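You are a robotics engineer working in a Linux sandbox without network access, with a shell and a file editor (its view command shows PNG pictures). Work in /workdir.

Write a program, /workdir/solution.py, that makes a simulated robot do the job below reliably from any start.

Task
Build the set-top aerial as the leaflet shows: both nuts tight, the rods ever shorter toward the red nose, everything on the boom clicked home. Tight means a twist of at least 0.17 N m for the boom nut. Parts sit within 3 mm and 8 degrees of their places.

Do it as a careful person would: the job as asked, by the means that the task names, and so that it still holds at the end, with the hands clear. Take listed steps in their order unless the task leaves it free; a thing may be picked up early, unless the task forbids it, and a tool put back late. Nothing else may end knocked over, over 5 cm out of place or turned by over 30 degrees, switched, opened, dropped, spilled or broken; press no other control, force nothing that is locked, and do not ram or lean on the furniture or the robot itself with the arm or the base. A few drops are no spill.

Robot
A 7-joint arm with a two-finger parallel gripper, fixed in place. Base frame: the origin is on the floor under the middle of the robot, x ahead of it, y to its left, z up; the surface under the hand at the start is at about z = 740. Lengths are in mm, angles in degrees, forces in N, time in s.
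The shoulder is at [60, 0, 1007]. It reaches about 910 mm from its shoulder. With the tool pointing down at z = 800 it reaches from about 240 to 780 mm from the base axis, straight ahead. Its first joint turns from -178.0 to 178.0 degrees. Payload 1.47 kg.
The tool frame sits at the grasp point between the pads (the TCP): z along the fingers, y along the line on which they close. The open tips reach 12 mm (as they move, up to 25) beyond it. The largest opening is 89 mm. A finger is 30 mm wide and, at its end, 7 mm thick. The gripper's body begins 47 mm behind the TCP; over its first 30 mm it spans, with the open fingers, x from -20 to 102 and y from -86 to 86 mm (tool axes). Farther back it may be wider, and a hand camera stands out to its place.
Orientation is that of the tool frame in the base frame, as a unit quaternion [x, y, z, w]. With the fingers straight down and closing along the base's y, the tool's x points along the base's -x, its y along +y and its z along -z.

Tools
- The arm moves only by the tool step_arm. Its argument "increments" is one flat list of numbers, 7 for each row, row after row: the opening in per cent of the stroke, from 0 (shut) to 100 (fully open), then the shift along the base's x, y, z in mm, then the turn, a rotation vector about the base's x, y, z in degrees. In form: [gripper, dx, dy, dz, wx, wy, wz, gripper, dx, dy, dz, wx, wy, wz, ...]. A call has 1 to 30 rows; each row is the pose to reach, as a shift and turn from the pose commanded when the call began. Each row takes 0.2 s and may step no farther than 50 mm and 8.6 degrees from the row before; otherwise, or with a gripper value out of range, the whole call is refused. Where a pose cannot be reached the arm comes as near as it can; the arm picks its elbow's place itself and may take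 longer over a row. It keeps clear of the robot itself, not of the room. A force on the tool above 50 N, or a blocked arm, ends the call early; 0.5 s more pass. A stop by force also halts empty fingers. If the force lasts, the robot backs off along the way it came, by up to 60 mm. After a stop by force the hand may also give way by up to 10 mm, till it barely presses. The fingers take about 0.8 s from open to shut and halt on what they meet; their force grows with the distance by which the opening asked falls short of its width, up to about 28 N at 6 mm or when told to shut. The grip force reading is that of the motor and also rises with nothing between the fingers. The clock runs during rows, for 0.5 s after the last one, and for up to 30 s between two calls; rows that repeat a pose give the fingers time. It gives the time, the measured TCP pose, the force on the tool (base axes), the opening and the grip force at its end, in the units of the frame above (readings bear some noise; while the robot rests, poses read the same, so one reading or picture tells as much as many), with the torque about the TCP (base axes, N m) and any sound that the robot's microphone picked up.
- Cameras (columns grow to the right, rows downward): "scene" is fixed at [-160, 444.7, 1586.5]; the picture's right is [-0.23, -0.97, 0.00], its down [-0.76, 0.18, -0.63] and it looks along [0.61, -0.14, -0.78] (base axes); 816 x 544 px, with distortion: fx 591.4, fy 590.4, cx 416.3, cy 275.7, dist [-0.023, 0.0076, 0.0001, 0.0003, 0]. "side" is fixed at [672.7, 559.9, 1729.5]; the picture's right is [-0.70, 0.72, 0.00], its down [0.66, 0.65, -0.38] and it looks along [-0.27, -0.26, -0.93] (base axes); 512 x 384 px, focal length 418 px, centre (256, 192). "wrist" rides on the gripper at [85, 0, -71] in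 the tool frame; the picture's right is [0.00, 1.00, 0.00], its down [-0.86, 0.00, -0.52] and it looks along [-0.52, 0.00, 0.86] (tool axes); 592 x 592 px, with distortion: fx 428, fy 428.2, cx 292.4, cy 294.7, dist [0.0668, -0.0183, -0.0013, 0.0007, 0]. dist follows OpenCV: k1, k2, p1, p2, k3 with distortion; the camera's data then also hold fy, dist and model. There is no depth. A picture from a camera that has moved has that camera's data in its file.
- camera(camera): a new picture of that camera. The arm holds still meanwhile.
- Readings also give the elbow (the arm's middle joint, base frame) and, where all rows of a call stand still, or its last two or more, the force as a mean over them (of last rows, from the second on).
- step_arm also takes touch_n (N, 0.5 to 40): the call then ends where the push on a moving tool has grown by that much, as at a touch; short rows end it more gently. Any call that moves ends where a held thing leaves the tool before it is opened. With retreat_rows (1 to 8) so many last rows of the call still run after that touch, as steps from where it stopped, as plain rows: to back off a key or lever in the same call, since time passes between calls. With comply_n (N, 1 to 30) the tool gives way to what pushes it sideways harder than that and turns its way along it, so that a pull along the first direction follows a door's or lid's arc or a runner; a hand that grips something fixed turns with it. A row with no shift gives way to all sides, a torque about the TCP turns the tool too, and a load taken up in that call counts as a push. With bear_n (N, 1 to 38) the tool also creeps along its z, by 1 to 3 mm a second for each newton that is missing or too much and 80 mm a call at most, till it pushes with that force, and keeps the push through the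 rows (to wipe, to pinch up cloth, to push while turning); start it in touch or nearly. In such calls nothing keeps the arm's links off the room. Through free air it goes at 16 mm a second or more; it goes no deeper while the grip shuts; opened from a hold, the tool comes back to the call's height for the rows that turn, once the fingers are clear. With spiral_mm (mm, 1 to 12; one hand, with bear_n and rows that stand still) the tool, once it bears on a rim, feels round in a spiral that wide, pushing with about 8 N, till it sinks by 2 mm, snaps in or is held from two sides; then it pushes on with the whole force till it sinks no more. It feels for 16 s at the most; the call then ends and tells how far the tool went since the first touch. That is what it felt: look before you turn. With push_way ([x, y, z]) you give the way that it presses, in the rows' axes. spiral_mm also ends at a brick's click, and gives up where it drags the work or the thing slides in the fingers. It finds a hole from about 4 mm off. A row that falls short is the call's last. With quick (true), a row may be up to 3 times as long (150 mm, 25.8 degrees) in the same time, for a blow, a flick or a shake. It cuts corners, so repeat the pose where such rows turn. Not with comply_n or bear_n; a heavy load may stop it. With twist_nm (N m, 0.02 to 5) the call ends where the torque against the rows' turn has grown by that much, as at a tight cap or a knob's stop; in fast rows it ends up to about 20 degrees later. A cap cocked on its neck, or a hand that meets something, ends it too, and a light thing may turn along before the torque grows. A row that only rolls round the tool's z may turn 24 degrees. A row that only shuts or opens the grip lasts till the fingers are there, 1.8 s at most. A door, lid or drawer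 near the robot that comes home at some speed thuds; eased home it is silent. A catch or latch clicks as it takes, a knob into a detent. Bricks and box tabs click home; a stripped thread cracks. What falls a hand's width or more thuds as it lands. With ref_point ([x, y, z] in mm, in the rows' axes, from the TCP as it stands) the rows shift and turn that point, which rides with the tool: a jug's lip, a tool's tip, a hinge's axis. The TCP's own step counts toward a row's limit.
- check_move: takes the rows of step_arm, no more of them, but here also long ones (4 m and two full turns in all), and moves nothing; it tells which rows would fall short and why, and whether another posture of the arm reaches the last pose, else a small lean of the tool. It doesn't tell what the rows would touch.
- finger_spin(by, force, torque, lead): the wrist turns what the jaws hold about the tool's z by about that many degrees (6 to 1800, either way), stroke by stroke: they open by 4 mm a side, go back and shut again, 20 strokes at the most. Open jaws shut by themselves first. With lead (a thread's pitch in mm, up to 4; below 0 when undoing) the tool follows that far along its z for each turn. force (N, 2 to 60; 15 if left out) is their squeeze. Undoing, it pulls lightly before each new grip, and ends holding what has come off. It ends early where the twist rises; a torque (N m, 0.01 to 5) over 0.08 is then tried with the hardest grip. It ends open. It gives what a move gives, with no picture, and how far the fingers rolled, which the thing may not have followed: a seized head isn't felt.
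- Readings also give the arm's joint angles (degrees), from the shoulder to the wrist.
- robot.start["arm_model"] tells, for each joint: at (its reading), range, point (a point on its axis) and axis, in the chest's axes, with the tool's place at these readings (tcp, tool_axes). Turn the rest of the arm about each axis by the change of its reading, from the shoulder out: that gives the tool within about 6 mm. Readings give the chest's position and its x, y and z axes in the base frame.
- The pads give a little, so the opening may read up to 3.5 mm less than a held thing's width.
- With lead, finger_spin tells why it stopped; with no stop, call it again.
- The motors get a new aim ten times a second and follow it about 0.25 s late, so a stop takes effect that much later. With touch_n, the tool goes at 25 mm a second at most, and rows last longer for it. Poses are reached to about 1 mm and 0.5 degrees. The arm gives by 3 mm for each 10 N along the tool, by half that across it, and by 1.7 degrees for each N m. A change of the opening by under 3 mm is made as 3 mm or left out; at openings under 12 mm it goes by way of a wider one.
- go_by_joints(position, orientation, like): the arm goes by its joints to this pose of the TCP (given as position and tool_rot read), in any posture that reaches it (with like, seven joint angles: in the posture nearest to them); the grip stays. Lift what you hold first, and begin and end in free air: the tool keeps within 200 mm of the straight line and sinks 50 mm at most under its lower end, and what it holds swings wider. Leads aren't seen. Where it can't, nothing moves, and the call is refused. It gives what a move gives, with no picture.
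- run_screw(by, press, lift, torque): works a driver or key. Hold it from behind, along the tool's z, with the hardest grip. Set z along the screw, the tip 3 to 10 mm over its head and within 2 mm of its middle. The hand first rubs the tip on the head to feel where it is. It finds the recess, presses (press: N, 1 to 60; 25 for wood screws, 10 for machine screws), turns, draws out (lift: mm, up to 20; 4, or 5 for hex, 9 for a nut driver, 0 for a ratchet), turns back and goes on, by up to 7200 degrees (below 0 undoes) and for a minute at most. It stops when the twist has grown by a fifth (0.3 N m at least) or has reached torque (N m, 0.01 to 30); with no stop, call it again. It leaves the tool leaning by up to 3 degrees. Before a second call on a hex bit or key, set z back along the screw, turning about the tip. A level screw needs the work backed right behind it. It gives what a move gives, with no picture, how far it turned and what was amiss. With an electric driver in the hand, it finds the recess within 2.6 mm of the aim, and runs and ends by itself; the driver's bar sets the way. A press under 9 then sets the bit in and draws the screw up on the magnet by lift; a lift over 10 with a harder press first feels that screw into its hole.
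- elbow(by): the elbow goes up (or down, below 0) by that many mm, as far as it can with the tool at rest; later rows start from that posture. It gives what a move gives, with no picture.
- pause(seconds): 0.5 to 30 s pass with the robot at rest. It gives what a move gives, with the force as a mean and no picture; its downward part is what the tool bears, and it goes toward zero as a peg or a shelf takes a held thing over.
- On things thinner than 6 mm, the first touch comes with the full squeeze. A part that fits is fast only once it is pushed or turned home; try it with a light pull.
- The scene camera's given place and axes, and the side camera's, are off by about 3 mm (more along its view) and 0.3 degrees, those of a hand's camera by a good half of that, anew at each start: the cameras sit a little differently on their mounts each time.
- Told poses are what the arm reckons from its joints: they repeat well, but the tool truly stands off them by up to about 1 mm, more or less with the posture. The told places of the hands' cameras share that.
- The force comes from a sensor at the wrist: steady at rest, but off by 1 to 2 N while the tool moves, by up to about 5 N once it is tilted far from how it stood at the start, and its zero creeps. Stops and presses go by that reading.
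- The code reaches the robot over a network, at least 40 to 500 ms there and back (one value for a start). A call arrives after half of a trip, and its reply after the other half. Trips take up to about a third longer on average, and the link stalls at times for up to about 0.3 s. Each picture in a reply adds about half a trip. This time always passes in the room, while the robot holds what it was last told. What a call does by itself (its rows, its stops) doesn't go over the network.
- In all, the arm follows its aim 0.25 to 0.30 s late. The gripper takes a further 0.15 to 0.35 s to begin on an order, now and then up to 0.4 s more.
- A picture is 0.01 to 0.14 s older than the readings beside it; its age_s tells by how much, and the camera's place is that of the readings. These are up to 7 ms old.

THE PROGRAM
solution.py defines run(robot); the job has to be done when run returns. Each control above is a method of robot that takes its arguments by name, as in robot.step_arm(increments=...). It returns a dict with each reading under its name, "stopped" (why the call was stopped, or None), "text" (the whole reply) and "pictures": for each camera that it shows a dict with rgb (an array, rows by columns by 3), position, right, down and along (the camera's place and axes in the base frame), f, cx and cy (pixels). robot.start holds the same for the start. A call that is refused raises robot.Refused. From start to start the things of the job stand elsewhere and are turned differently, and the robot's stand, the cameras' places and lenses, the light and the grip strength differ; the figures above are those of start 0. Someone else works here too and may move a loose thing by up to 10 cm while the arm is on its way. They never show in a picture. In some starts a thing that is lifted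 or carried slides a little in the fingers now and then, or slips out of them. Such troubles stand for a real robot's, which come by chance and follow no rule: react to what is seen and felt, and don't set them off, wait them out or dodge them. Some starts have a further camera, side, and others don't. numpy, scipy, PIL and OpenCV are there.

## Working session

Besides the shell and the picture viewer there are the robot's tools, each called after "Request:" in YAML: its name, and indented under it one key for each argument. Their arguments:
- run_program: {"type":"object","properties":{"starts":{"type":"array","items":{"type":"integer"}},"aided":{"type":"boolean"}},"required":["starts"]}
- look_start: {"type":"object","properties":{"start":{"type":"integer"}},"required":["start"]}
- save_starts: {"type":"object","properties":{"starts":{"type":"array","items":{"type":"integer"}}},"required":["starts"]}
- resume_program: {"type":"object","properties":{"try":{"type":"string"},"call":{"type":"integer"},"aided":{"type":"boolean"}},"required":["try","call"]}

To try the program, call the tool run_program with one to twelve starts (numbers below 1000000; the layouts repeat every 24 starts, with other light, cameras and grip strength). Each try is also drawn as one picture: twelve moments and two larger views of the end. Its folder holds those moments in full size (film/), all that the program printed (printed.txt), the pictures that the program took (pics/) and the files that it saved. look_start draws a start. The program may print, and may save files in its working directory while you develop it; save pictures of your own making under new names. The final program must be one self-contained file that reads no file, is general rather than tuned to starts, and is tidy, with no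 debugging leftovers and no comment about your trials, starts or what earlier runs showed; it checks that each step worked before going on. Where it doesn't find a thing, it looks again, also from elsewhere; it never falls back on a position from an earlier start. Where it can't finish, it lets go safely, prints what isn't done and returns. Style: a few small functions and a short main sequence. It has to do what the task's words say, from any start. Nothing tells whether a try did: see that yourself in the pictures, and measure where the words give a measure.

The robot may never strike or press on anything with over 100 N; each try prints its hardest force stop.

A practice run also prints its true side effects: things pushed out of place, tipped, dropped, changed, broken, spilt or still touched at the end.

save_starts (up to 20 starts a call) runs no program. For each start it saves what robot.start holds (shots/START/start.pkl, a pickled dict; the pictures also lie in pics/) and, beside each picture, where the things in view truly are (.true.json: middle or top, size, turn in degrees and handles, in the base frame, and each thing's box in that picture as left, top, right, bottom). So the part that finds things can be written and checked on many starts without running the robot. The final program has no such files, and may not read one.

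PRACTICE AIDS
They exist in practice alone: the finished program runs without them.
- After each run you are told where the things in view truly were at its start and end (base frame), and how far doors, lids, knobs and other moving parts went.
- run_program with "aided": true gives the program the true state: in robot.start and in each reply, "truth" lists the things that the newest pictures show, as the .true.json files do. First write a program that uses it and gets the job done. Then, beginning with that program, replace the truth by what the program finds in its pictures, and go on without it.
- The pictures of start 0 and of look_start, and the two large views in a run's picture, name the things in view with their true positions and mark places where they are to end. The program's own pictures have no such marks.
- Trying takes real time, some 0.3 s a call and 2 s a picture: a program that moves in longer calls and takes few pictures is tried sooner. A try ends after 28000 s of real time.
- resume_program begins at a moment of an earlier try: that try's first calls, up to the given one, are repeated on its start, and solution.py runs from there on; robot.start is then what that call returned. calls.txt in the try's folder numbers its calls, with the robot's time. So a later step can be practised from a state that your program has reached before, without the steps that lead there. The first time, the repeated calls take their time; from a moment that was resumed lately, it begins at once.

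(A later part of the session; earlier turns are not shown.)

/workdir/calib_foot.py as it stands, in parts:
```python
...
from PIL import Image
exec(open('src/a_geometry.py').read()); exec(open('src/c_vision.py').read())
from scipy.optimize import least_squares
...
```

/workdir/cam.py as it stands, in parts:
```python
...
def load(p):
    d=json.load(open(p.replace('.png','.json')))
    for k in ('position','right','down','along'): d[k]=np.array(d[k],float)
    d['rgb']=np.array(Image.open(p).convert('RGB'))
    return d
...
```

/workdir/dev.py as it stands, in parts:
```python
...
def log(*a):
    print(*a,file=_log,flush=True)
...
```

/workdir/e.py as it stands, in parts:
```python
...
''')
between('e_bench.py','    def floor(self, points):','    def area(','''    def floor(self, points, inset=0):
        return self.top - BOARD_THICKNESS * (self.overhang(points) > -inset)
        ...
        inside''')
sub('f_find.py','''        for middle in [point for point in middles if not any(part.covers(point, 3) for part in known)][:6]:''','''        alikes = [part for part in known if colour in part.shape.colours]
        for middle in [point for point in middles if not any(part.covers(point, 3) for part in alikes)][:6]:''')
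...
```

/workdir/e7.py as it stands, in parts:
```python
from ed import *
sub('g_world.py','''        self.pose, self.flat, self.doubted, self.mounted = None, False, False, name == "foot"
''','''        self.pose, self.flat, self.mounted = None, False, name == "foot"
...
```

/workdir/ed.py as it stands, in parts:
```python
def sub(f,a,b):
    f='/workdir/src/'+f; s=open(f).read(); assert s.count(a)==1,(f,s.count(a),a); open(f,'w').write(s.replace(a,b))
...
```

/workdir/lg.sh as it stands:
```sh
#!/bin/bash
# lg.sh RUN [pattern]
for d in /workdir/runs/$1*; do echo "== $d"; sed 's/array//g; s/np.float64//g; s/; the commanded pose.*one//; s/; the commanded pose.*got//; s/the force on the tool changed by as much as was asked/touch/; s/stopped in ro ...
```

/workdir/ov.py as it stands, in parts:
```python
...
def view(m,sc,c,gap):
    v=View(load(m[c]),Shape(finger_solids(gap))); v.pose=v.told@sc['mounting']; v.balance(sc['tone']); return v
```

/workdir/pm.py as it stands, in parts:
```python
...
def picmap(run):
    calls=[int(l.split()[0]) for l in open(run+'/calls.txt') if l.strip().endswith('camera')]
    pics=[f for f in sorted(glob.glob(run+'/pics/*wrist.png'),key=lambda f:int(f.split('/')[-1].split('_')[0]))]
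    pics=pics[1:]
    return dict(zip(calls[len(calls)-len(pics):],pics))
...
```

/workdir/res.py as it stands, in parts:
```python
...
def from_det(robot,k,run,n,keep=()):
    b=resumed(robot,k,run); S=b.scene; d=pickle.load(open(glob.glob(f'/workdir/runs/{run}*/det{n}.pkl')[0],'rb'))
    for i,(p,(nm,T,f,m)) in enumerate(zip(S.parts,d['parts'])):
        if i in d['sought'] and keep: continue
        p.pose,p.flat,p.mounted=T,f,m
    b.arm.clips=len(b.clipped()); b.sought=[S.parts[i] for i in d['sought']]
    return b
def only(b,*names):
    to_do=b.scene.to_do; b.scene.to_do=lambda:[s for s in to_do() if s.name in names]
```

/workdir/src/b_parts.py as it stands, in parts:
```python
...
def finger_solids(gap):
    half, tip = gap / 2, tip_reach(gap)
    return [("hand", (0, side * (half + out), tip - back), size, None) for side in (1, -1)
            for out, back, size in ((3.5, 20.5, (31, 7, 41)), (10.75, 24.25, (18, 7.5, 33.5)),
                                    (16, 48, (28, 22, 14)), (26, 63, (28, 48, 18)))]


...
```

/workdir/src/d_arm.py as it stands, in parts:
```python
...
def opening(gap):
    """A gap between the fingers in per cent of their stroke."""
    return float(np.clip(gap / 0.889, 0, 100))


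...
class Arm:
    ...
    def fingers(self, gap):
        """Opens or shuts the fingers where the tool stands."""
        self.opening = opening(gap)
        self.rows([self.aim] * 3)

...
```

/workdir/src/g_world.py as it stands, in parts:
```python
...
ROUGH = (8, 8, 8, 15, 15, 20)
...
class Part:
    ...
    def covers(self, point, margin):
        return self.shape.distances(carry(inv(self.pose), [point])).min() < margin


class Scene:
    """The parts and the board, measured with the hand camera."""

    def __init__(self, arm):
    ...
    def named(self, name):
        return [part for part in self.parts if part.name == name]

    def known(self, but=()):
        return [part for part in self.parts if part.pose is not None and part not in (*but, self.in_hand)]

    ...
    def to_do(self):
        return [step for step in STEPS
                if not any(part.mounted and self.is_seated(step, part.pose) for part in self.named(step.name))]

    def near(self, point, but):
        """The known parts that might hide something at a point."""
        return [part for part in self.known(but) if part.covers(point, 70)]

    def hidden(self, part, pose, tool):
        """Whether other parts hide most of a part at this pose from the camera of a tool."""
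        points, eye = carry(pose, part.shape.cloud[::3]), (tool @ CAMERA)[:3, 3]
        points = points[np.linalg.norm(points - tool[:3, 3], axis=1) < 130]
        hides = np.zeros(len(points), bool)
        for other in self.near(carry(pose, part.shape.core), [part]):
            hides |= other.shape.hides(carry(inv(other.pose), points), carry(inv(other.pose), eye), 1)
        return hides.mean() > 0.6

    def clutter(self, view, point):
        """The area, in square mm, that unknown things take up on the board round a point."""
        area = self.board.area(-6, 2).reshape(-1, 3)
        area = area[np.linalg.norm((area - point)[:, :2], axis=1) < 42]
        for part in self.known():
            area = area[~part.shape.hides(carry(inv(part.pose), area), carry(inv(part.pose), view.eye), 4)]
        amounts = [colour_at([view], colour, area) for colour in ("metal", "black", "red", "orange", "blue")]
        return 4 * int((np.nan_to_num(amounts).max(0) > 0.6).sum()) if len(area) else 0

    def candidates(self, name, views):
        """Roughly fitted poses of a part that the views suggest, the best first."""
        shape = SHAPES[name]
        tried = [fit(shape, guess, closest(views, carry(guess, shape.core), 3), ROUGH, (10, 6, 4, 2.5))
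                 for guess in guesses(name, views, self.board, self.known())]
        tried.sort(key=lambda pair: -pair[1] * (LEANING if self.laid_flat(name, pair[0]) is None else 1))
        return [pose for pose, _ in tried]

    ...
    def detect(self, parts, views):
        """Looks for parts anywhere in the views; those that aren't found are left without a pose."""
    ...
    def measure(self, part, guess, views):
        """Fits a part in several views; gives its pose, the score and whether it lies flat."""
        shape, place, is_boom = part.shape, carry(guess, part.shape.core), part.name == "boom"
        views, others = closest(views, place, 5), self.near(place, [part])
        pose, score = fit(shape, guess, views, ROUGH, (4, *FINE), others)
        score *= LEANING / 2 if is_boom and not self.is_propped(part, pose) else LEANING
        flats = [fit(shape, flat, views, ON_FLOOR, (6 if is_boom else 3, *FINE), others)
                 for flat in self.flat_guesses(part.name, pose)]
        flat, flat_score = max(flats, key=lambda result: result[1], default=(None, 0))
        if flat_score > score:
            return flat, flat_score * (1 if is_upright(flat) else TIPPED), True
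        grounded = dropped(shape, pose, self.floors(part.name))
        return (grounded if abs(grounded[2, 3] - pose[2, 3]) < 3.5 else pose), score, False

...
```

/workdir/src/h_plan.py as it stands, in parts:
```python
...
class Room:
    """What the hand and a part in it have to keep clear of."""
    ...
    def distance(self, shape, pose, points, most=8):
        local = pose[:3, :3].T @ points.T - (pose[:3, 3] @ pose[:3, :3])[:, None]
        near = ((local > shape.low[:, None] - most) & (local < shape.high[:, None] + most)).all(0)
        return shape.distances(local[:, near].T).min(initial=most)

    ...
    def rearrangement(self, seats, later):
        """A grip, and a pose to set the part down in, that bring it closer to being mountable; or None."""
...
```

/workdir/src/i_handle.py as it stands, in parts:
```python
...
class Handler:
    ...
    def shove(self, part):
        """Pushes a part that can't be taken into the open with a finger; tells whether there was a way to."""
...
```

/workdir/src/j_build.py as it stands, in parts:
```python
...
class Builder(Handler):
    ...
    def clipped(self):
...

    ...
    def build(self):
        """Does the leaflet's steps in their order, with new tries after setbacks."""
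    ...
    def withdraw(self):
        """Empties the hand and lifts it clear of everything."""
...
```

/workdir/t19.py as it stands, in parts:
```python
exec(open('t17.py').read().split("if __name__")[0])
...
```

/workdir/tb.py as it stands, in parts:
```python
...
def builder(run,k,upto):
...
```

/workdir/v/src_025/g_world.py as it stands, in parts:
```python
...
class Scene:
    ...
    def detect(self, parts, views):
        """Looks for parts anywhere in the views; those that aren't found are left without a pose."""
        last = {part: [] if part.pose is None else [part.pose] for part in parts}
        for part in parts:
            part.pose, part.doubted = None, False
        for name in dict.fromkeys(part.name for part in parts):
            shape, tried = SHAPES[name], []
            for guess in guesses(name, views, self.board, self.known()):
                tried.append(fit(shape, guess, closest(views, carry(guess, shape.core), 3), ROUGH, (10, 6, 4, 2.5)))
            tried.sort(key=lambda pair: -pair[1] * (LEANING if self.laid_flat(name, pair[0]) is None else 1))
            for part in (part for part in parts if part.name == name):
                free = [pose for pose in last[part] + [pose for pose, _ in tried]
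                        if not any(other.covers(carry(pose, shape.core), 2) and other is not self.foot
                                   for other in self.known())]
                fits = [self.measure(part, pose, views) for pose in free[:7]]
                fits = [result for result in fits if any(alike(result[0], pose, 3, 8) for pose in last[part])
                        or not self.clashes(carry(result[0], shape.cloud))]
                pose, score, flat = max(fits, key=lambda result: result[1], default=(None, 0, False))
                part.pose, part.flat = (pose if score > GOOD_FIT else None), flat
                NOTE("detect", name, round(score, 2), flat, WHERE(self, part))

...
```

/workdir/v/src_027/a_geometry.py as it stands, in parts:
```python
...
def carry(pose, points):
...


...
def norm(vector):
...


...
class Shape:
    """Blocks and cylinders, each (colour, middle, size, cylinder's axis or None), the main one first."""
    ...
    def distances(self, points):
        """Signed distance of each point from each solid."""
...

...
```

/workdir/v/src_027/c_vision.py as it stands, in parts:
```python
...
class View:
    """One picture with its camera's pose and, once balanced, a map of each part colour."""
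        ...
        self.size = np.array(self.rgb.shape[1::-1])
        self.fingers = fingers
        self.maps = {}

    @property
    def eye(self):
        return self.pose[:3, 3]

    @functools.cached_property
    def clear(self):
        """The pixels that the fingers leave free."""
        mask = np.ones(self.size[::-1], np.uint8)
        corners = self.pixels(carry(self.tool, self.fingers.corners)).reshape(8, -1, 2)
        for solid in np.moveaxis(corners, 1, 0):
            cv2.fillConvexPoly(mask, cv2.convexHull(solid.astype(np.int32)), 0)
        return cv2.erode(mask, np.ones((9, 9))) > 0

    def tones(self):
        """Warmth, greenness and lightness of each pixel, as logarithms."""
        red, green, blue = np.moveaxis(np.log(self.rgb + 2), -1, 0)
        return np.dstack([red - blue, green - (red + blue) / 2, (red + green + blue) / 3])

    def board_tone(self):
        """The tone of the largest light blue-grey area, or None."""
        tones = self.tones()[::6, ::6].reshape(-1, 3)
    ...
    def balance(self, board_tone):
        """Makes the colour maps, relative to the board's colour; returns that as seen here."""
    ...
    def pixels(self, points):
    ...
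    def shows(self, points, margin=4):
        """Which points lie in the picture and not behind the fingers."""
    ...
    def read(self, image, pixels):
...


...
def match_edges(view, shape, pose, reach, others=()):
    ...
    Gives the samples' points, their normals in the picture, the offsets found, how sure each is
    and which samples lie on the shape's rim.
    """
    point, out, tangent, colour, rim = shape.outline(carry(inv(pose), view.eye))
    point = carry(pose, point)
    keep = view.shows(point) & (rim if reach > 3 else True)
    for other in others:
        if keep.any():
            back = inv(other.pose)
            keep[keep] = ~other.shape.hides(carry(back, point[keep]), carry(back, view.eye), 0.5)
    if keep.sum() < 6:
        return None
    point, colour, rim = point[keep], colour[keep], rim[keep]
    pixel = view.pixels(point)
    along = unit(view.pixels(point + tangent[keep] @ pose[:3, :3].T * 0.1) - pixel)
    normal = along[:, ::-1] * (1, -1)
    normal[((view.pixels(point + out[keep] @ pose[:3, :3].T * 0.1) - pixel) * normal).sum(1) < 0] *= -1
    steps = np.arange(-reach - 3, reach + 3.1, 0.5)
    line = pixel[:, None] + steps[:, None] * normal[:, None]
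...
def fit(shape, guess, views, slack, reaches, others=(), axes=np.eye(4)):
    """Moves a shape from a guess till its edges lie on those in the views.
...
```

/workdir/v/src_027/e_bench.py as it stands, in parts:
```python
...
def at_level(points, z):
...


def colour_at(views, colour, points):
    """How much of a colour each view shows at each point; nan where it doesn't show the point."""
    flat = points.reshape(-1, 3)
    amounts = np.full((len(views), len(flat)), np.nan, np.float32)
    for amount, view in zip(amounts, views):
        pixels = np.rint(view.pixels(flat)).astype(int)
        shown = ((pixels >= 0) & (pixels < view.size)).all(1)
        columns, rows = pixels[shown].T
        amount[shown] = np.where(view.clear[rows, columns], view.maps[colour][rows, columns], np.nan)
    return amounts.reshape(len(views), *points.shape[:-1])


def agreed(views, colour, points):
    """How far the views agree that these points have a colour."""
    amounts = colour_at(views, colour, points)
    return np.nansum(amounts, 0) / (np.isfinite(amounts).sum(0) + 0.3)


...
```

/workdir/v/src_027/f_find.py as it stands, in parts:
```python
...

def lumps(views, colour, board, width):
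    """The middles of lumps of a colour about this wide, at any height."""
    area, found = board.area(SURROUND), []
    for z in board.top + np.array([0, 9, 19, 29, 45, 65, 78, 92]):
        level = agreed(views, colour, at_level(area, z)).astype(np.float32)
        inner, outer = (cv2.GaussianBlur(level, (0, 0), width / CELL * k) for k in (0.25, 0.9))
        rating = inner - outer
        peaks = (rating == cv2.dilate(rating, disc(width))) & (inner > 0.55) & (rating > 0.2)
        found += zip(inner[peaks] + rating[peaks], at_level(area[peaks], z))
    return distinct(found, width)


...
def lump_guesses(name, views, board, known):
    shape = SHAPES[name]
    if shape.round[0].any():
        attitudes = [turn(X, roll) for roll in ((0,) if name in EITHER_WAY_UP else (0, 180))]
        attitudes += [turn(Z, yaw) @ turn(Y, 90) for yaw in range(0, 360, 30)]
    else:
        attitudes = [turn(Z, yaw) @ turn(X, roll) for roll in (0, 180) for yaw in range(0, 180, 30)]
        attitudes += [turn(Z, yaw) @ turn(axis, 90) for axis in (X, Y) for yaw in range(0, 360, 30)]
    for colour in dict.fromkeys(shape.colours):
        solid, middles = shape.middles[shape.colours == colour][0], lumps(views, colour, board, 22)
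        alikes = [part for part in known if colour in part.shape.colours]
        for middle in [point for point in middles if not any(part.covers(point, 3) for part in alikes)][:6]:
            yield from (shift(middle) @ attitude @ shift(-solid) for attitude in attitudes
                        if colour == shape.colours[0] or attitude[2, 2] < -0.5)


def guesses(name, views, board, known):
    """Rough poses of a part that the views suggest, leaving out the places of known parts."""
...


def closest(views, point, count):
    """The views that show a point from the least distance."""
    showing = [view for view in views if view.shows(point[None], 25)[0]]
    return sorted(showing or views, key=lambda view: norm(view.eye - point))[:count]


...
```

View /workdir/v/p.png

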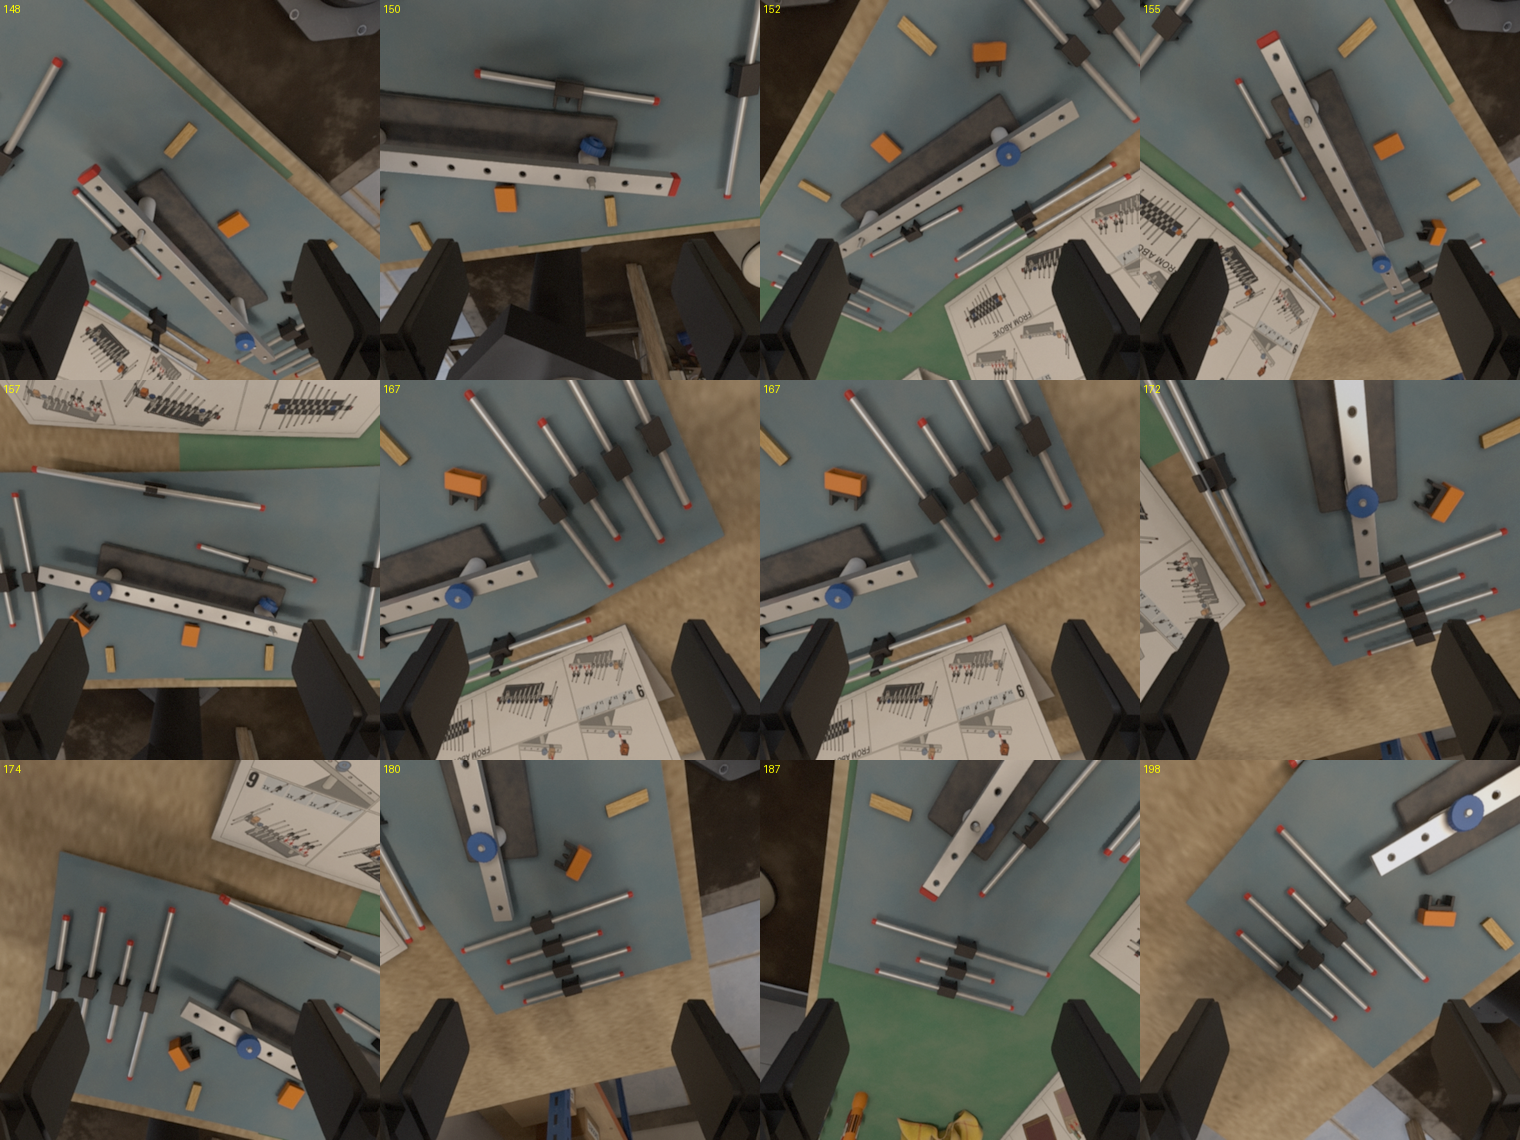

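```bash
cd /workdir && cp -r src v/src_033 && cat ed.py off.py && cat > e8.py <<'EOF'
from ed import *
sub('c_vision.py','''    @functools.cached_property
    def clear(self):
        """The pixels that the fingers leave free."""
        mask = np.ones(self.size[::-1], np.uint8)
        corners = self.pixels(carry(self.tool, self.fingers.corners)).reshape(8, -1, 2)
        for solid in np.moveaxis(corners, 1, 0):
            cv2.fillConvexPoly(mask, cv2.convexHull(solid.astype(np.int32)), 0)
        return cv2.erode(mask, np.ones((9, 9))) > 0
''','''    def covered(self, shape, pose):
        """The pixels on and close by a shape."""
        mask = np.zeros(self.size[::-1], np.uint8)
        for solid in np.moveaxis(self.pixels(carry(pose, shape.corners)).reshape(8, -1, 2), 1, 0):
            cv2.fillConvexPoly(mask, cv2.convexHull(solid.astype(np.int32)), 1)
        return cv2.dilate(mask, np.ones((9, 9))) > 0

    @functools.cached_property
    def clear(self):
        """The pixels that the fingers leave free."""
        return ~self.covered(self.fingers, self.tool)

    def unexplained(self, colour, parts):
        """A colour's map; nan where the fingers or these parts may hide the colour, or where it is their own."""
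        amount = np.where(self.clear, self.maps[colour], np.nan)
        for part in parts:
            amount[self.covered(part.shape, part.pose) & ((amount < 0.5) | (colour in part.shape.colours))] = np.nan
        return amount
''')
sub('c_vision.py','''            back = inv(other.pose)
            keep[keep] = ~other.shape.hides(carry(back, point[keep]), carry(back, view.eye), 0.5)
''','''            keep[keep] = ~other.hides(point[keep], view.eye, 0.5)
''')
sub('e_bench.py','''def colour_at(views, colour, points):''','''def colour_at(views, colour, points, screens=()):''')
sub('e_bench.py','''        amount[shown] = np.where(view.clear[rows, columns], view.maps[colour][rows, columns], np.nan)
''','''        amount[shown] = view.unexplained(colour, screens)[rows, columns]
''')
sub('e_bench.py','''def agreed(views, colour, points):
    """How far the views agree that these points have a colour."""
    amounts = colour_at(views, colour, points)''','''def agreed(views, colour, points, screens=()):
    """How far the views agree that these points have a colour; some parts may screen them off."""
    amounts = colour_at(views, colour, points, screens)''')
sub('f_find.py','''def lumps(views, colour, board, width):''','''def lumps(views, colour, board, width, screens):''')
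sub('f_find.py','''        level = agreed(views, colour, at_level(area, z)).astype''','''        level = agreed(views, colour, at_level(area, z), screens).astype''')
sub('f_find.py','''    for colour in dict.fromkeys(shape.colours):
        solid, middles = shape.middles[shape.colours == colour][0], lumps(views, colour, board, 22)
''','''    screens = [part for part in known if part.mounted and part.name != "foot"]
    for colour in dict.fromkeys(shape.colours):
        solid, middles = shape.middles[shape.colours == colour][0], lumps(views, colour, board, 22, screens)
''')
sub('f_find.py','''def closest(views, point, count):
    """The views that show a point from the least distance."""
    showing = [view for view in views if view.shows(point[None], 25)[0]]
    return sorted(showing or views, key=lambda view: norm(view.eye - point))[:count]
''','''def closest(views, point, count, others=()):
    """The views that show a point from the least distance; last come those in which other parts hide it."""
    def rank(view):
        return any(other.hides(point[None], view.eye, 0)[0] for other in others), norm(view.eye - point)

    return sorted([view for view in views if view.shows(point[None], 25)[0]] or views, key=rank)[:count]
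''')
sub('g_world.py','''        return self.shape.distances(carry(inv(self.pose), [point])).min() < margin
''','''        return self.shape.distances(carry(inv(self.pose), [point])).min() < margin

    def hides(self, points, eye, grow):
        back = inv(self.pose)
        return self.shape.hides(carry(back, points), carry(back, eye), grow)
''')
sub('g_world.py','''other.shape.hides(carry(inv(other.pose), points), carry(inv(other.pose), eye), 1)''','''other.hides(points, eye, 1)''')
sub('g_world.py','''part.shape.hides(carry(inv(part.pose), area), carry(inv(part.pose), view.eye), 4)''','''part.hides(area, view.eye, 4)''')
sub('g_world.py','''        shape = SHAPES[name]
        tried = [fit(shape, guess, closest(views, carry(guess, shape.core), 3), ROUGH, (10, 6, 4, 2.5))
                 for guess in guesses(name, views, self.board, self.known())]
''','''        shape, tried = SHAPES[name], []
        for guess in guesses(name, views, self.board, self.known()):
            place = carry(guess, shape.core)
            screens = [part for part in self.near(place, [self.foot]) if part.mounted]
            tried.append(fit(shape, guess, closest(views, place, 3, screens), ROUGH, (10, 6, 4, 2.5), screens))
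''')
sub('g_world.py','''        views, others = closest(views, place, 5), self.near(place, [part])
''','''        others = self.near(place, [part])
        views = closest(views, place, 5, others)
''')
EOF
python3 e8.py && cat > t24.py <<'EOF'
exec(open('t19.py').read().split("if __name__=='__main__':\n  for n")[0])
import time
b=builder('029_start113',113,0); S=b.scene; d=pickle.load(open(glob.glob('runs/033*/det32.pkl')[0],'rb'))
for p,(nm_,T,f,m) in zip(S.parts,d['parts']): p.pose,p.flat,p.mounted=T,f,m
m=picmap(glob.glob('runs/033*')[0]); print(list(m))
nut=S.parts[d['sought'][0]]
for lo,hi in ((140,160),(140,200),(160,200),(160,240)):
    vs=[View(load(f),Shape(finger_solids(89))) for c,f in m.items() if lo<=c<=hi and c not in(160,)]
    for v in vs: v.pose=v.told@S.mounting; v.balance(S.tone)
    nut.pose=None; t=time.time(); S.detect([nut],vs); print(len(vs),time.time()-t, nut.pose is not None and nut.place)
    if nut.pose is not None: good=nut.pose,nut.flat
nut.pose,nut.flat=good
pickle.dump([(p.name,p.pose,p.flat,p.mounted) for p in S.parts],open('v/s33.pkl','wb'))
seats=S.seats(STEPS[4]); t=time.time()
r=Room(S,nut); print(r.rearrangement(seats,r),time.time()-t); print(r.shove(),time.time()-t)
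EOF
OPENBLAS_NUM_THREADS=1 python3 t24.py
```

```text
def sub(f,a,b):
    f='/workdir/src/'+f; s=open(f).read(); assert s.count(a)==1,(f,s.count(a),a); open(f,'w').write(s.replace(a,b))
def between(f,a,b,new):
    f='/workdir/src/'+f; s=open(f).read(); i=s.index(a); j=s.index(b,i) if b else len(s); open(f,'w').write(s[:i]+new+s[j:])
import glob,json,sys,time,pickle
from cam import load
from PIL import Image
for _f in sorted(glob.glob('/workdir/src/[a-y]_*.py')): exec(compile(open(_f).read(),_f,'exec'))
NOTE=HOOK=lambda *a:None
WHERE=lambda *a:''
NAMES={'aerial boom':'boom','boom pillar':'pillar','boom nut':'nut','twin-rod reflector':'reflector','terminal box':'box','terminal box lid':'lid'}
def nm(t): return NAMES.get(t['name']) or 'rod %d'%t['size'][1]
def truth(k): return [dict(t,nm=nm(t)) for t in json.load(open(f'/workdir/shots/{k%24}/pics/000_scene.true.json'))['things']]
def views_of(run,n=None):
    vs=[View(load(f),Shape(finger_solids(89))) for f in sorted(glob.glob(run+'/pics/*wrist.png'))[:n]]
    tone=vs[0].board_tone()
    for v in vs: v.balance(tone)
    return vs
def draw(v,shape,T,size=300,half=40):
    c=v.pixels(carry(T,shape.middle)); h=half*428/norm(v.eye-T[:3,3]); s=size/2/h
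    M=np.array([[s,0,size/2-s*c[0]],[0,s,size/2-s*c[1]]]); im=cv2.warpAffine((255*(v.rgb/255)**.7).astype('uint8'),M,(size,size),flags=cv2.INTER_CUBIC)
    m=match_edges(v,shape,T,2)
    if m:
        for p,a in zip(v.pixels(m[0]),m[4]): cv2.circle(im,tuple(int(x) for x in (p*s+M[:,2]).round()),1,(0,255,0) if a==a else (255,255,0),-1)
    return im
[148, 150, 152, 155, 157, 160, 167, 172, 174, 176, 180, 182, 185, 187, 193, 196, 198, 202, 204, 206, 211, 214, 218, 220, 223, 226, 228, 232]
detect nut 0.5 False u116 v-22 z27 tilt90
5 1.148061990737915 [552.34072962 319.33054958 774.58251683]
detect nut 0.51 False u116 v-22 z27 tilt90
16 2.227250099182129 [552.37952582 319.40042694 774.86715555]
detect nut 0.06 False NONE
11 0.7362105846405029 False
detect nut 0.49 False u115 v-21 z27 tilt89
22 2.4366543292999268 [551.90446299 319.98083458 774.4994652 ]
(Grip(tool=array([[ 2.49768493e-01,  6.04876983e-17,  9.68305582e-01,
        -1.86409871e+01],
       [ 2.63702943e-16,  1.00000000e+00, -5.31944004e-18,
        -5.68434189e-14],
       [-9.68305582e-01, -5.11647899e-17,  2.49768493e-01,
        -7.81837860e+00],
       [ 0.00000000e+00,  0.00000000e+00,  0.00000000e+00,
         1.00000000e+00]]), width=np.float64(25.0), gap=np.float64(32.0), cost=np.float64(5.886119510960302)), array([[ 2.31316109e-03,  7.10172507e-01,  7.04023905e-01,
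         3.61977071e+02],
       [-1.08839031e-02,  7.04001968e-01, -7.10114618e-01,
         4.10009805e+02],
       [-9.99938093e-01, -6.01991849e-03,  9.35791875e-03,
         7.60370886e+02],
       [ 0.00000000e+00,  0.00000000e+00,  0.00000000e+00,
         1.00000000e+00]])) 5.778357267379761
None 8.514049530029297
```

```bash
cd /workdir && ./lg.sh 029_start111 . 170 | grep -n -E "SETBACK|done|body" | tail -22; ls runs/029_start111/*.pkl; sed -n 515,545p runs/029_start111/calls.txt
```

```text
221:[1243|544] SETBACK rod 140 the hand was stopped on its way row 2: the arm was blocked (arm near the robot's body)
222:[1244|545] SETBACK rod 140 the hand was stopped on its way row 2: the arm was blocked (arm near the robot's body)
223:[1245|546] SETBACK rod 140 the hand was stopped on its way row 2: the arm was blocked (arm near the robot's body)
224:[1246|547] SETBACK rod 140 the hand was stopped on its way row 2: the arm was blocked (arm near the robot's body)
225:[1247|548] SETBACK rod 140 the hand was stopped on its way row 2: the arm was blocked (arm near the robot's body)
226:[1248|549] SETBACK rod 140 the hand was stopped on its way row 2: the arm was blocked (arm near the robot's body)
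227:[1249|550] SETBACK rod 140 the hand was stopped on its way row 2: the arm was blocked (arm near the robot's body)
228:[1250|551] SETBACK rod 140 the hand was stopped on its way row 2: the arm was blocked (arm near the robot's body)
229:[1251|552] SETBACK rod 140 the hand was stopped on its way row 2: the arm was blocked (arm near the robot's body)
230:[1252|553] SETBACK rod 140 the hand was stopped on its way row 2: the arm was blocked (arm near the robot's body)
231:[1253|554] SETBACK rod 140 the hand was stopped on its way row 2: the arm was blocked (arm near the robot's body)
232:[1254|555] SETBACK rod 140 the hand was stopped on its way row 2: the arm was blocked (arm near the robot's body)
233:[1255|556] SETBACK rod 140 the hand was stopped on its way row 2: the arm was blocked (arm near the robot's body)
234:[1256|557] SETBACK rod 140 the hand was stopped on its way row 2: the arm was blocked (arm near the robot's body)
235:[1257|558] SETBACK rod 140 the hand was stopped on its way None
236:[1257|558] SETBACK rod 140 the hand was stopped on its way None
237:[1257|558] SETBACK rod 140 the hand was stopped on its way None
238:[1257|558] SETBACK rod 140 the hand was stopped on its way None
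239:[1257|558] SETBACK rod 140 the hand was stopped on its way None
240:[1257|558] SETBACK rod 140 the hand was stopped on its way None
241:[1257|558] SETBACK rod 140 the hand was stopped on its way None
242:[1257|558] SETBACK rod 140 the hand was stopped on its way None
runs/029_start111/det354.pkl
runs/029_start111/det382.pkl
runs/029_start111/det403.pkl
runs/029_start111/det431.pkl
runs/029_start111/det47.pkl
runs/029_start111/scene.pkl
515 1193.8 s step_arm
516 1195.7 s step_arm
517 1196.7 s step_arm
518 1197.7 s step_arm
519 1198.7 s step_arm
520 1199.8 s step_arm
521 1201.0 s step_arm
522 1202.4 s step_arm
523 1203.8 s step_arm
524 1203.9 s camera
525 1206.2 s step_arm
526 1211.0 s step_arm
527 1213.2 s step_arm
528 1214.4 s elbow
529 1216.4 s step_arm
530 1216.5 s camera
531 1218.1 s step_arm
532 1219.7 s step_arm
533 1221.5 s step_arm
534 1222.5 s step_arm
535 1224.2 s step_arm
536 1225.3 s step_arm
537 1230.1 s step_arm
538 1232.1 s step_arm
539 1236.7 s step_arm
540 1238.3 s step_arm
541 1239.9 s step_arm
542 1241.3 s step_arm
543 1242.2 s step_arm
544 1243.1 s step_arm
545 1244.0 s step_arm
```

Request:
resume_program:
  try: "029_start113"
  call: 142
  aided: true

```text
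start 113: the program ran to its end; ended at 905 s after 174 calls; force stops 0; side effects: none; picture: runs/034_start113/film.png
truly, at the start (base frame, mm): aerial boom middle [402.0, 329.0, 763.0], turned -45.0 degrees; boom pillar middle [395.0, 579.0, 768.0], turned 116.0 degrees; boom pillar middle [399.0, 397.0, 768.0], turned 162.0 degrees; boom nut middle [509.0, 311.0, 754.0], turned -45.0 degrees; boom nut middle [665.0, 415.0, 754.0], turned -159.0 degrees; aerial rod middle [682.0, 244.0, 760.0], turned -45.0 degrees; aerial rod middle [341.0, 585.0, 760.0], turned -45.0 degrees; aerial rod middle [736.0, 191.0, 760.0], turned -45.0 degrees; aerial rod middle [288.0, 639.0, 760.0], turned -45.0 degrees; aerial rod middle [655.0, 271.0, 760.0], turned -45.0 degrees; aerial rod middle [261.0, 665.0, 760.0], turned -45.0 degrees; aerial rod middle [314.0, 612.0, 760.0], turned -45.0 degrees; aerial rod middle [709.0, 217.0, 760.0], turned -45.0 degrees; twin-rod reflector middle [556.0, 544.0, 779.0], turned 35.0 degrees; terminal box middle [341.0, 495.0, 760.0], turned -3.0 degrees; terminal box lid middle [433.0, 359.0, 755.0], turned -55.0 degrees
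truly, at the end (base frame, mm): aerial boom middle [483.0, 409.0, 809.0], turned -60.0 degrees; boom pillar middle [537.0, 315.0, 782.0], turned 74.0 degrees; boom pillar middle [427.0, 507.0, 782.0], turned 151.0 degrees; boom nut middle [427.0, 507.0, 822.0], turned -93.0 degrees; boom nut middle [537.0, 315.0, 822.0], turned 122.0 degrees; aerial rod middle [682.0, 244.0, 760.0], turned -45.0 degrees; aerial rod middle [341.0, 585.0, 760.0], turned -45.0 degrees; aerial rod middle [736.0, 191.0, 760.0], turned -45.0 degrees; aerial rod middle [287.0, 639.0, 760.0], turned -45.0 degrees; aerial rod middle [505.0, 370.0, 818.0], turned -60.0 degrees; aerial rod middle [261.0, 666.0, 760.0], turned -45.0 degrees; aerial rod middle [314.0, 612.0, 760.0], turned -45.0 degrees; aerial rod middle [709.0, 217.0, 760.0], turned -45.0 degrees; twin-rod reflector middle [556.0, 544.0, 779.0], turned 35.0 degrees; terminal box middle [341.0, 495.0, 760.0], turned -3.0 degrees; terminal box lid middle [433.0, 359.0, 755.0], turned -55.0 degrees
```

```bash
cd /workdir; ./lg.sh 034 . 150 | head -40; ./lg.sh 029_start111 . 170 | sed -n 200,222p
```

```text
== /workdir/runs/034_start113
[439|8] foot 3 0.03
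[459|15] aerial 0.38 [-23.5 -24.4 0. ]
[459|15] strayed rod 180 0.01
[459|15] detect rod 180 0.59 True u100 v36 z9 tilt90
[459|15] detect nut 0.34 False u115 v-15 z42 tilt87
[459|15] rearrange nut u115 v-15 z42 tilt87 > 87 lean 15 15 ((25.0), (29.5)) [-19. 0. -7.] [-82. -93. 760.]
[467|18] sight nut 0.08 [-0.34 -0.08 0.02] [0. 0.03 0.07]
[469|19] SETBACK nut the nut is not where it should be None
[490|28] foot 3 0.61
[490|28] detect nut 0.56 False u116 v-21 z29 tilt90
[490|28] rearrange nut u116 v-21 z29 tilt90 > 8 lean 15 67 ((25.0), (38.0)) [-18. -0. 25.] [-75. -94. 749.]
[503|31] sight nut 0.57 [1.76 0.42 -0.07] [-0.02 0.1 -0.05]
[503|31] clutter 8
[508|34] gripped nut 23.1 25.0 [1. -0.3 0.3]
[522|41] set down nut [0.9 0.4 -0.1] row 4: touch
[549|52] foot 3 0.59
[549|52] detect nut 0.76 True u-71 v-91 z4 tilt180
[549|52] rearrange nut u-71 v-91 z4 tilt180 > 102 lean 0 78 ((25.0), (38.0)) [3. -11. -17.] [-163. -121. 770.]
[556|55] sight nut 0.82 [0.04 -0.19 -0. ] [0. -0. -0.12]
[556|55] clutter 0
[561|58] gripped nut 23.1 25.0 [0.2 -0.4 -0.2]
[576|66] set down nut [0.3 -0.2 -4.5] row 5: touch
[603|80] foot 3 0.57
[603|80] detect nut 0.68 True u-168 v-121 z12 tilt90
[603|80] rearrange nut u-168 v-121 z12 tilt90 > 0 lean 30 60 ((25.0), (38.0)) [-19. 0. 32.] [-74. -93. 748.]
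[610|83] sight nut 0.81 [0.24 0.67 -0. ] [-0. 0. -0.94]
[610|83] clutter 0
[615|86] gripped nut 23.1 25.0 [0. -0.1 0.3]
[629|93] set down nut [-0.3 0.1 0.7] row 4: touch
[644|100] sight nut 0.83 [0.49 -0.5 0. ] [-0. 0. -0.17]
[644|100] clutter 0
[649|103] gripped nut 24.8 24 [0.5 -0.1 -0.2]
[654|108] hold nut firm (0.97, ([-0.41, 0.13, 0.01]), ([0., 0., -0.])) (0.98, ([0.1 , 0.12, -0.34]), ([0. , 1.6, -0. ]))
[654|108] sight boom 0.42 [0.11 0.24 0. ] [-0. -0. -0.22]
[656|109] miss [-0.43 0.35 0. -0.35 0.03 -0.04]
[659|111] lowered 5.7 [-0.84 0.49] [0.5 -0.1 -0.1]
[667|113] thread None [1.4 2.7 1.8] [-0.6 0.9 -0.8]
[671|117] pull True [4.9 2.2 -4.2] 0.0
[672|118] home nut [0.02 0.98 -4.89]
 <495 step_arm> snap [394.7, 398.8, 849.1] [-1.7, -2.8, 16.6] [-0.12, 0.17, 0.02] 18.0 
[1168|495] pressed True [-1.6 -2.4 16.9] [394.7 398.8 849.1]
[1170|496] home rod 180 [0.47 -0.1 0.99]
[1173|499] sight rod 180 0.73 [0.54 -0.22 0.79] [-0.16 -0.1 0.07]
[1173|499] done rod 180 8
[1177|503] sight rod 160 0.72 [-0.62 -0.96 0. ] [-0. 0. 0.]
[1182|506] gripped rod 160 18.0 18 [0.2 -0.4 0.3]
[1191|513] hold rod 160 slid (0.5, ([1.36, 0.25, -0.03]), ([-0., -0., 0.])) (0.61, ([0.7 , 0.2 , -0.57]), ([-0. , -1.8, 0.1]))
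[1191|513] sight boom 0.61 [-0.06 0.07 0.01] [0. 0. 0.04]
[1193|514] miss [0.56 0.21 0. 0.13 0.01 0.06]
[1196|516] lowered 1.8 [0.71 0.24] [0. -0.3 0.4]
 <520 step_arm> snap [416.8, 375.7, 850.3] [-3.2, -4.1, 17.4] [-0.06, 0.14, -0.01] 18.0 
[1200|520] pressed True [-3.4 -3.5 17.7] [416.8 375.7 850.3]
[1201|521] home rod 160 [0.32 0.17 -0.62]
[1204|524] sight rod 160 0.71 [0.03 -0.01 0.31] [-0.24 -0.22 -0.03]
[1204|524] done rod 160 9
[1204|524] rearrange rod 140 u-258 v-52 z9 tilt90 > 15 lean 20 55 (6.8, 13.8) [-22. 34. 26.] [-258. -59. 750.]
[1216|530] sight rod 140 0.65 [0.08 0.73 0. ] [0. -0. 0.22]
[1222|533] gripped rod 140 6.4 6.8 [-1.1 0.1 0.6]
[1238|540] set down rod 140 [-1.2 -0.6 -0.1] row 4: touch
[1242|543] SETBACK rod 140 the hand was stopped on its way row 2: the arm was blocked (arm near the robot's body)
[1243|544] SETBACK rod 140 the hand was stopped on its way row 2: the arm was blocked (arm near the robot's body)
[1244|545] SETBACK rod 140 the hand was stopped on its way row 2: the arm was blocked (arm near the robot's body)
```

```bash
cd /workdir && cat > solution.py <<'EOF'
exec(open('/workdir/res.py').read())
@guarded
def run(robot):
    b=from_det(robot,111,'029_start111',431); S=b.scene
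    for s in S.to_do():
        if s.name not in ('rod 140','rod 120'):
            p=next(p for p in S.named(s.name) if not p.mounted); p.pose=S.seats(s)[0]; p.mounted=p.flat=True
    b.arm.clips=len(b.clipped()); VERB[0]=1
    b.build(); b.withdraw()
EOF
```

```text
(no output)
```

Request:
resume_program:
  try: "029_start111"
  call: 524
  aided: true

```text
start 111: the program ran to its end; ended at 1325 s after 78 calls; force stops 0; side effects: none; picture: runs/035_start111/film.png
truly, at the start (base frame, mm): aerial boom middle [261.0, 329.0, 763.0], turned -45.0 degrees; boom pillar middle [251.0, 552.0, 768.0], turned 84.0 degrees; boom pillar middle [96.0, 580.0, 768.0], turned -129.0 degrees; boom nut middle [545.0, 377.0, 754.0], turned -100.0 degrees; boom nut middle [468.0, 286.0, 754.0], turned -129.0 degrees; aerial rod middle [541.0, 244.0, 760.0], turned -45.0 degrees; aerial rod middle [200.0, 585.0, 760.0], turned -45.0 degrees; aerial rod middle [595.0, 190.0, 760.0], turned -45.0 degrees; aerial rod middle [139.0, 738.0, 749.0], turned -51.0 degrees; aerial rod middle [514.0, 271.0, 760.0], turned -45.0 degrees; aerial rod middle [155.0, 701.0, 757.0], turned -47.0 degrees; aerial rod middle [128.0, 559.0, 757.0], turned 128.0 degrees; aerial rod middle [568.0, 217.0, 760.0], turned -45.0 degrees; twin-rod reflector middle [399.0, 534.0, 779.0], turned 45.0 degrees; terminal box middle [286.0, 393.0, 764.0], turned -45.0 degrees; terminal box lid middle [318.0, 327.0, 755.0], turned 52.0 degrees
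truly, at the end (base frame, mm): aerial boom middle [365.0, 433.0, 809.0], turned -45.0 degrees; boom pillar middle [286.0, 514.0, 782.0], turned 71.0 degrees; boom pillar middle [442.0, 356.0, 782.0], turned -176.0 degrees; boom nut middle [286.0, 514.0, 822.0], turned -130.0 degrees; boom nut middle [442.0, 356.0, 822.0], turned -51.0 degrees; aerial rod middle [307.0, 492.0, 818.0], turned -46.0 degrees; aerial rod middle [329.0, 469.0, 818.0], turned -45.0 degrees; aerial rod middle [352.0, 446.0, 818.0], turned -45.0 degrees; aerial rod middle [374.0, 423.0, 818.0], turned -45.0 degrees; aerial rod middle [397.0, 401.0, 818.0], turned 135.0 degrees; aerial rod middle [419.0, 378.0, 818.0], turned -45.0 degrees; aerial rod middle [464.0, 332.0, 818.0], turned 135.0 degrees; aerial rod middle [487.0, 309.0, 818.0], turned -46.0 degrees; twin-rod reflector middle [241.0, 559.0, 837.0], turned 135.0 degrees; terminal box middle [263.0, 536.0, 822.0], turned -45.0 degrees; terminal box lid middle [263.0, 536.0, 839.0], turned 135.0 degrees
```

```bash
cd /workdir && ./lg.sh 035 . 170 | head -60
```

```text
== /workdir/runs/035_start111
[1204|0] rearrange rod 140 u-258 v-52 z9 tilt90 > 15 lean 20 55 (6.8, 13.8) [-22. 34. 26.] [-258. -59. 750.]
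 <1 step_arm> [416.4, 375.3, 908.4] [-0.1, -0.2, -0.7] [0.02, -0.03, 0.01] 14.0 
 <2 step_arm> [150.0, 543.9, 913.0] [-0.4, 0.1, -0.3] [-0.02, -0.03, 0.0] 14.0 
 <3 step_arm> [85.5, 554.7, 911.9] [0.3, -0.8, -1.0] [0.05, 0.0, 0.02] 14.0 
 <4 elbow> [84.9, 554.7, 912.2] [-0.3, -0.3, -0.3] [0.0, -0.06, 0.01] 14.0 
 <5 step_arm> [85.3, 555.6, 816.6] [-0.1, -0.5, -0.4] [0.05, -0.01, -0.01] 14.0 
 <6 camera> None None None None 
[1215|6] sight rod 140 0.65 [-0.22 -0.06 0. ] [0. -0. 0.24]
[1215|6] clutter 0
 <7 step_arm> [89.2, 548.9, 797.6] [-0.2, -0.6, -0.5] [0.04, -0.06, 0.03] 14.0 
 <8 step_arm> [94.6, 544.7, 778.8] [0.1, -0.5, -0.3] [0.04, -0.01, 0.01] 14.0 
 <9 step_arm> [94.4, 544.8, 779.0] [0.01, -0.42, -0.19] [0.05, -0.03, 0.0] 6.8 
[1220|9] gripped rod 140 6.8 6.8 [0.1 0.3 -0. ]
 <10 step_arm> [94.6, 544.2, 783.6] [0.1, -0.4, -0.4] [0.02, 0.0, 0.0] 6.8 
 <11 step_arm> [94.2, 544.1, 809.1] [0.2, -0.6, -0.9] [0.05, 0.0, 0.01] 6.8 
 <12 step_arm> [93.9, 544.0, 862.8] [0.5, -0.7, -0.7] [0.06, 0.05, 0.0] 6.8 
 <13 step_arm> [110.5, 595.3, 865.3] [0.5, -0.7, -1.0] [0.03, -0.06, 0.05] 6.8 
 <14 step_arm> [114.1, 593.0, 882.2] [-0.1, -0.2, -0.5] [0.0, -0.06, 0.01] 6.8 
 <15 step_arm> [114.7, 592.8, 786.1] [0.3, -0.4, -0.8] [0.01, -0.05, 0.01] 6.8 
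 <16 step_arm> [114.5, 592.6, 780.9] [0.1, -1.2, 0.9] [-0.02, -0.02, 0.02] 6.8 row 5: touch
[1236|16] set down rod 140 [-0. -0.2 -0.1] row 5: touch
 <17 step_arm> [114.5, 592.6, 780.9] [0.23, -0.55, -0.07] [0.02, -0.02, 0.04] 14.0 
 <18 step_arm> [82.5, 600.7, 803.3] [-0.1, -0.4, -0.6] [0.01, -0.09, 0.03] 14.0 
 <19 step_arm> [82.9, 601.0, 955.8] [0.0, -0.4, -0.6] [0.0, -0.09, 0.02] 88.8 
 <20 step_arm> [54.8, 513.1, 976.1] [0.1, -0.5, -0.4] [0.03, 0.01, 0.02] 88.8 
 <21 step_arm> [53.0, 507.7, 978.7] [0.3, -1.0, -0.5] [0.11, 0.03, 0.01] 88.8 
 <22 camera> None None None None 
 <23 step_arm> [118.1, 504.4, 975.6] [-0.4, -0.8, -0.8] [0.1, -0.05, 0.02] 88.8 
 <24 step_arm> [183.0, 493.3, 978.5] [0.0, -0.4, -0.3] [0.03, -0.01, 0.02] 88.8 
 <25 camera> None None None None 
 <26 step_arm> [133.8, 640.5, 979.5] [0.3, -0.5, -0.8] [0.08, 0.02, 0.01] 88.8 
 <27 elbow> [133.9, 640.3, 979.4] [0.4, -0.8, -0.5] [0.11, 0.05, 0.01] 88.8 
 <28 step_arm> [134.9, 639.3, 977.8] [0.3, -1.2, -1.1] [0.16, 0.04, 0.0] 88.8 
 <29 camera> None None None None 
[1262|29] foot 2 0.6
[1262|29] detect rod 140 0.62 True u-257 v-61 z18 tilt0
 <30 step_arm> [120.4, 554.5, 907.1] [0.0, -0.6, -0.3] [0.05, 0.0, 0.02] 31.2 
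 <31 step_arm> [120.8, 554.8, 832.9] [0.3, -0.3, -0.5] [0.02, 0.04, 0.01] 31.2 
 <32 camera> None None None None 
[1266|32] sight rod 140 0.73 [-0.11 -0.5 0. ] [-0. 0. -0.07]
[1266|32] clutter 0
 <33 step_arm> [120.0, 553.8, 812.4] [0.3, -0.4, -0.4] [0.06, 0.06, 0.01] 31.2 
 <34 step_arm> [120.1, 554.1, 791.7] [0.2, -0.3, -0.3] [0.03, 0.02, 0.01] 31.2 
 <35 step_arm> [120.1, 554.1, 791.8] [0.18, -0.31, -0.11] [0.05, 0.04, 0.01] 18.0 
[1272|35] gripped rod 140 18.0 18 [0.4 -0.4 -0.9]
 <36 step_arm> [120.3, 553.7, 796.8] [0.6, -0.5, -0.8] [0.05, 0.09, 0.01] 18.0 
 <37 step_arm> [119.9, 554.2, 822.5] [0.4, -0.3, -0.7] [0.02, 0.06, 0.0] 18.0 
 <38 step_arm> [120.2, 553.3, 886.5] [0.4, -0.8, -1.3] [0.09, 0.04, 0.02] 18.0 
 <39 step_arm> [183.1, 615.3, 888.3] [0.4, -0.9, -0.8] [0.11, 0.05, 0.01] 18.0 
 <40 step_arm> [463.6, 330.6, 888.3] [0.2, -0.6, -0.7] [0.08, 0.01, 0.01] 18.0 
 <41 step_arm> [463.2, 330.3, 882.9] [0.2, -0.4, -1.0] [0.03, 0.01, 0.02] 18.0 
 <42 camera> None None None None 
[1281|42] hold rod 140 firm (0.55, ([0.49, 0.15, -0.09]), ([-0. , -0.1, -0. ])) (0.58, ([0.29, 0.13, -0.1 ]), ([-0. , -0.5, 0. ]))
[1281|42] sight boom 0.65 [-0.03 0.57 0.01] [-0. 0. 0.03]
 <43 step_arm> [462.7, 330.5, 862.0] [0.4, -0.2, -0.6] [0.02, 0.06, 0.0] 18.0 
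[1284|43] miss [-0.29 0.83 0. 0.1 0.18 0.03]
 <44 step_arm> [462.6, 330.8, 862.3] [0.4, -0.4, -0.8] [0.04, 0.06, 0.01] 18.0 
 <45 step_arm> [463.0, 331.2, 850.2] [0.2, -0.7, 0.0] [0.07, 0.04, 0.0] 18.0 row 6: touch
[1286|45] lowered 1.2 [0.33 0.51] [0.2 -0.7 0. ]
```

```bash
cd /workdir && cat > solution.py <<'EOF'
exec(open('/workdir/res.py').read())
@guarded
def run(robot):
    b=from_det(robot,111,'029_start111',431); S=b.scene
    for s in S.to_do():
        if s.name not in ('rod 140','rod 120'):
            p=next(p for p in S.named(s.name) if not p.mounted); p.pose=S.seats(s)[0]; p.mounted=p.flat=True
    b.arm.clips=len(b.clipped()); VERB[0]=1; b.arm.opening=opening(14)
    S.named('rod 140')[0].doubted=True; only(b,'rod 140')
    log(b.arm.reading['joint angles'])
    b.build(); log(b.arm.kinematics.limits[0]); b.withdraw()
EOF
```

```text
(no output)
```

Request:
resume_program:
  try: "029_start111"
  call: 542
  aided: true

```text
start 111: the program ran to its end; ended at 1298 s after 35 calls; force stops 0; side effects: none; picture: runs/036_start111/film.png
truly, at the start (base frame, mm): aerial boom middle [261.0, 329.0, 763.0], turned -45.0 degrees; boom pillar middle [251.0, 552.0, 768.0], turned 84.0 degrees; boom pillar middle [96.0, 580.0, 768.0], turned -129.0 degrees; boom nut middle [545.0, 377.0, 754.0], turned -100.0 degrees; boom nut middle [468.0, 286.0, 754.0], turned -129.0 degrees; aerial rod middle [541.0, 244.0, 760.0], turned -45.0 degrees; aerial rod middle [200.0, 585.0, 760.0], turned -45.0 degrees; aerial rod middle [595.0, 190.0, 760.0], turned -45.0 degrees; aerial rod middle [139.0, 738.0, 749.0], turned -51.0 degrees; aerial rod middle [514.0, 271.0, 760.0], turned -45.0 degrees; aerial rod middle [155.0, 701.0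, 757.0], turned -47.0 degrees; aerial rod middle [128.0, 559.0, 757.0], turned 128.0 degrees; aerial rod middle [568.0, 217.0, 760.0], turned -45.0 degrees; twin-rod reflector middle [399.0, 534.0, 779.0], turned 45.0 degrees; terminal box middle [286.0, 393.0, 764.0], turned -45.0 degrees; terminal box lid middle [318.0, 327.0, 755.0], turned 52.0 degrees
truly, at the end (base frame, mm): aerial boom middle [365.0, 433.0, 809.0], turned -45.0 degrees; boom pillar middle [286.0, 514.0, 782.0], turned 71.0 degrees; boom pillar middle [442.0, 356.0, 782.0], turned -176.0 degrees; boom nut middle [286.0, 514.0, 822.0], turned -130.0 degrees; boom nut middle [442.0, 356.0, 822.0], turned -51.0 degrees; aerial rod middle [307.0, 492.0, 818.0], turned -46.0 degrees; aerial rod middle [329.0, 469.0, 818.0], turned -45.0 degrees; aerial rod middle [352.0, 446.0, 818.0], turned -45.0 degrees; aerial rod middle [374.0, 423.0, 818.0], turned -45.0 degrees; aerial rod middle [397.0, 401.0, 818.0], turned 135.0 degrees; aerial rod middle [419.0, 378.0, 818.0], turned -45.0 degrees; aerial rod middle [464.0, 332.0, 818.0], turned 135.0 degrees; aerial rod middle [568.0, 218.0, 760.0], turned -45.0 degrees; twin-rod reflector middle [241.0, 559.0, 837.0], turned 135.0 degrees; terminal box middle [263.0, 536.0, 822.0], turned -45.0 degrees; terminal box lid middle [263.0, 536.0, 839.0], turned 135.0 degrees
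```

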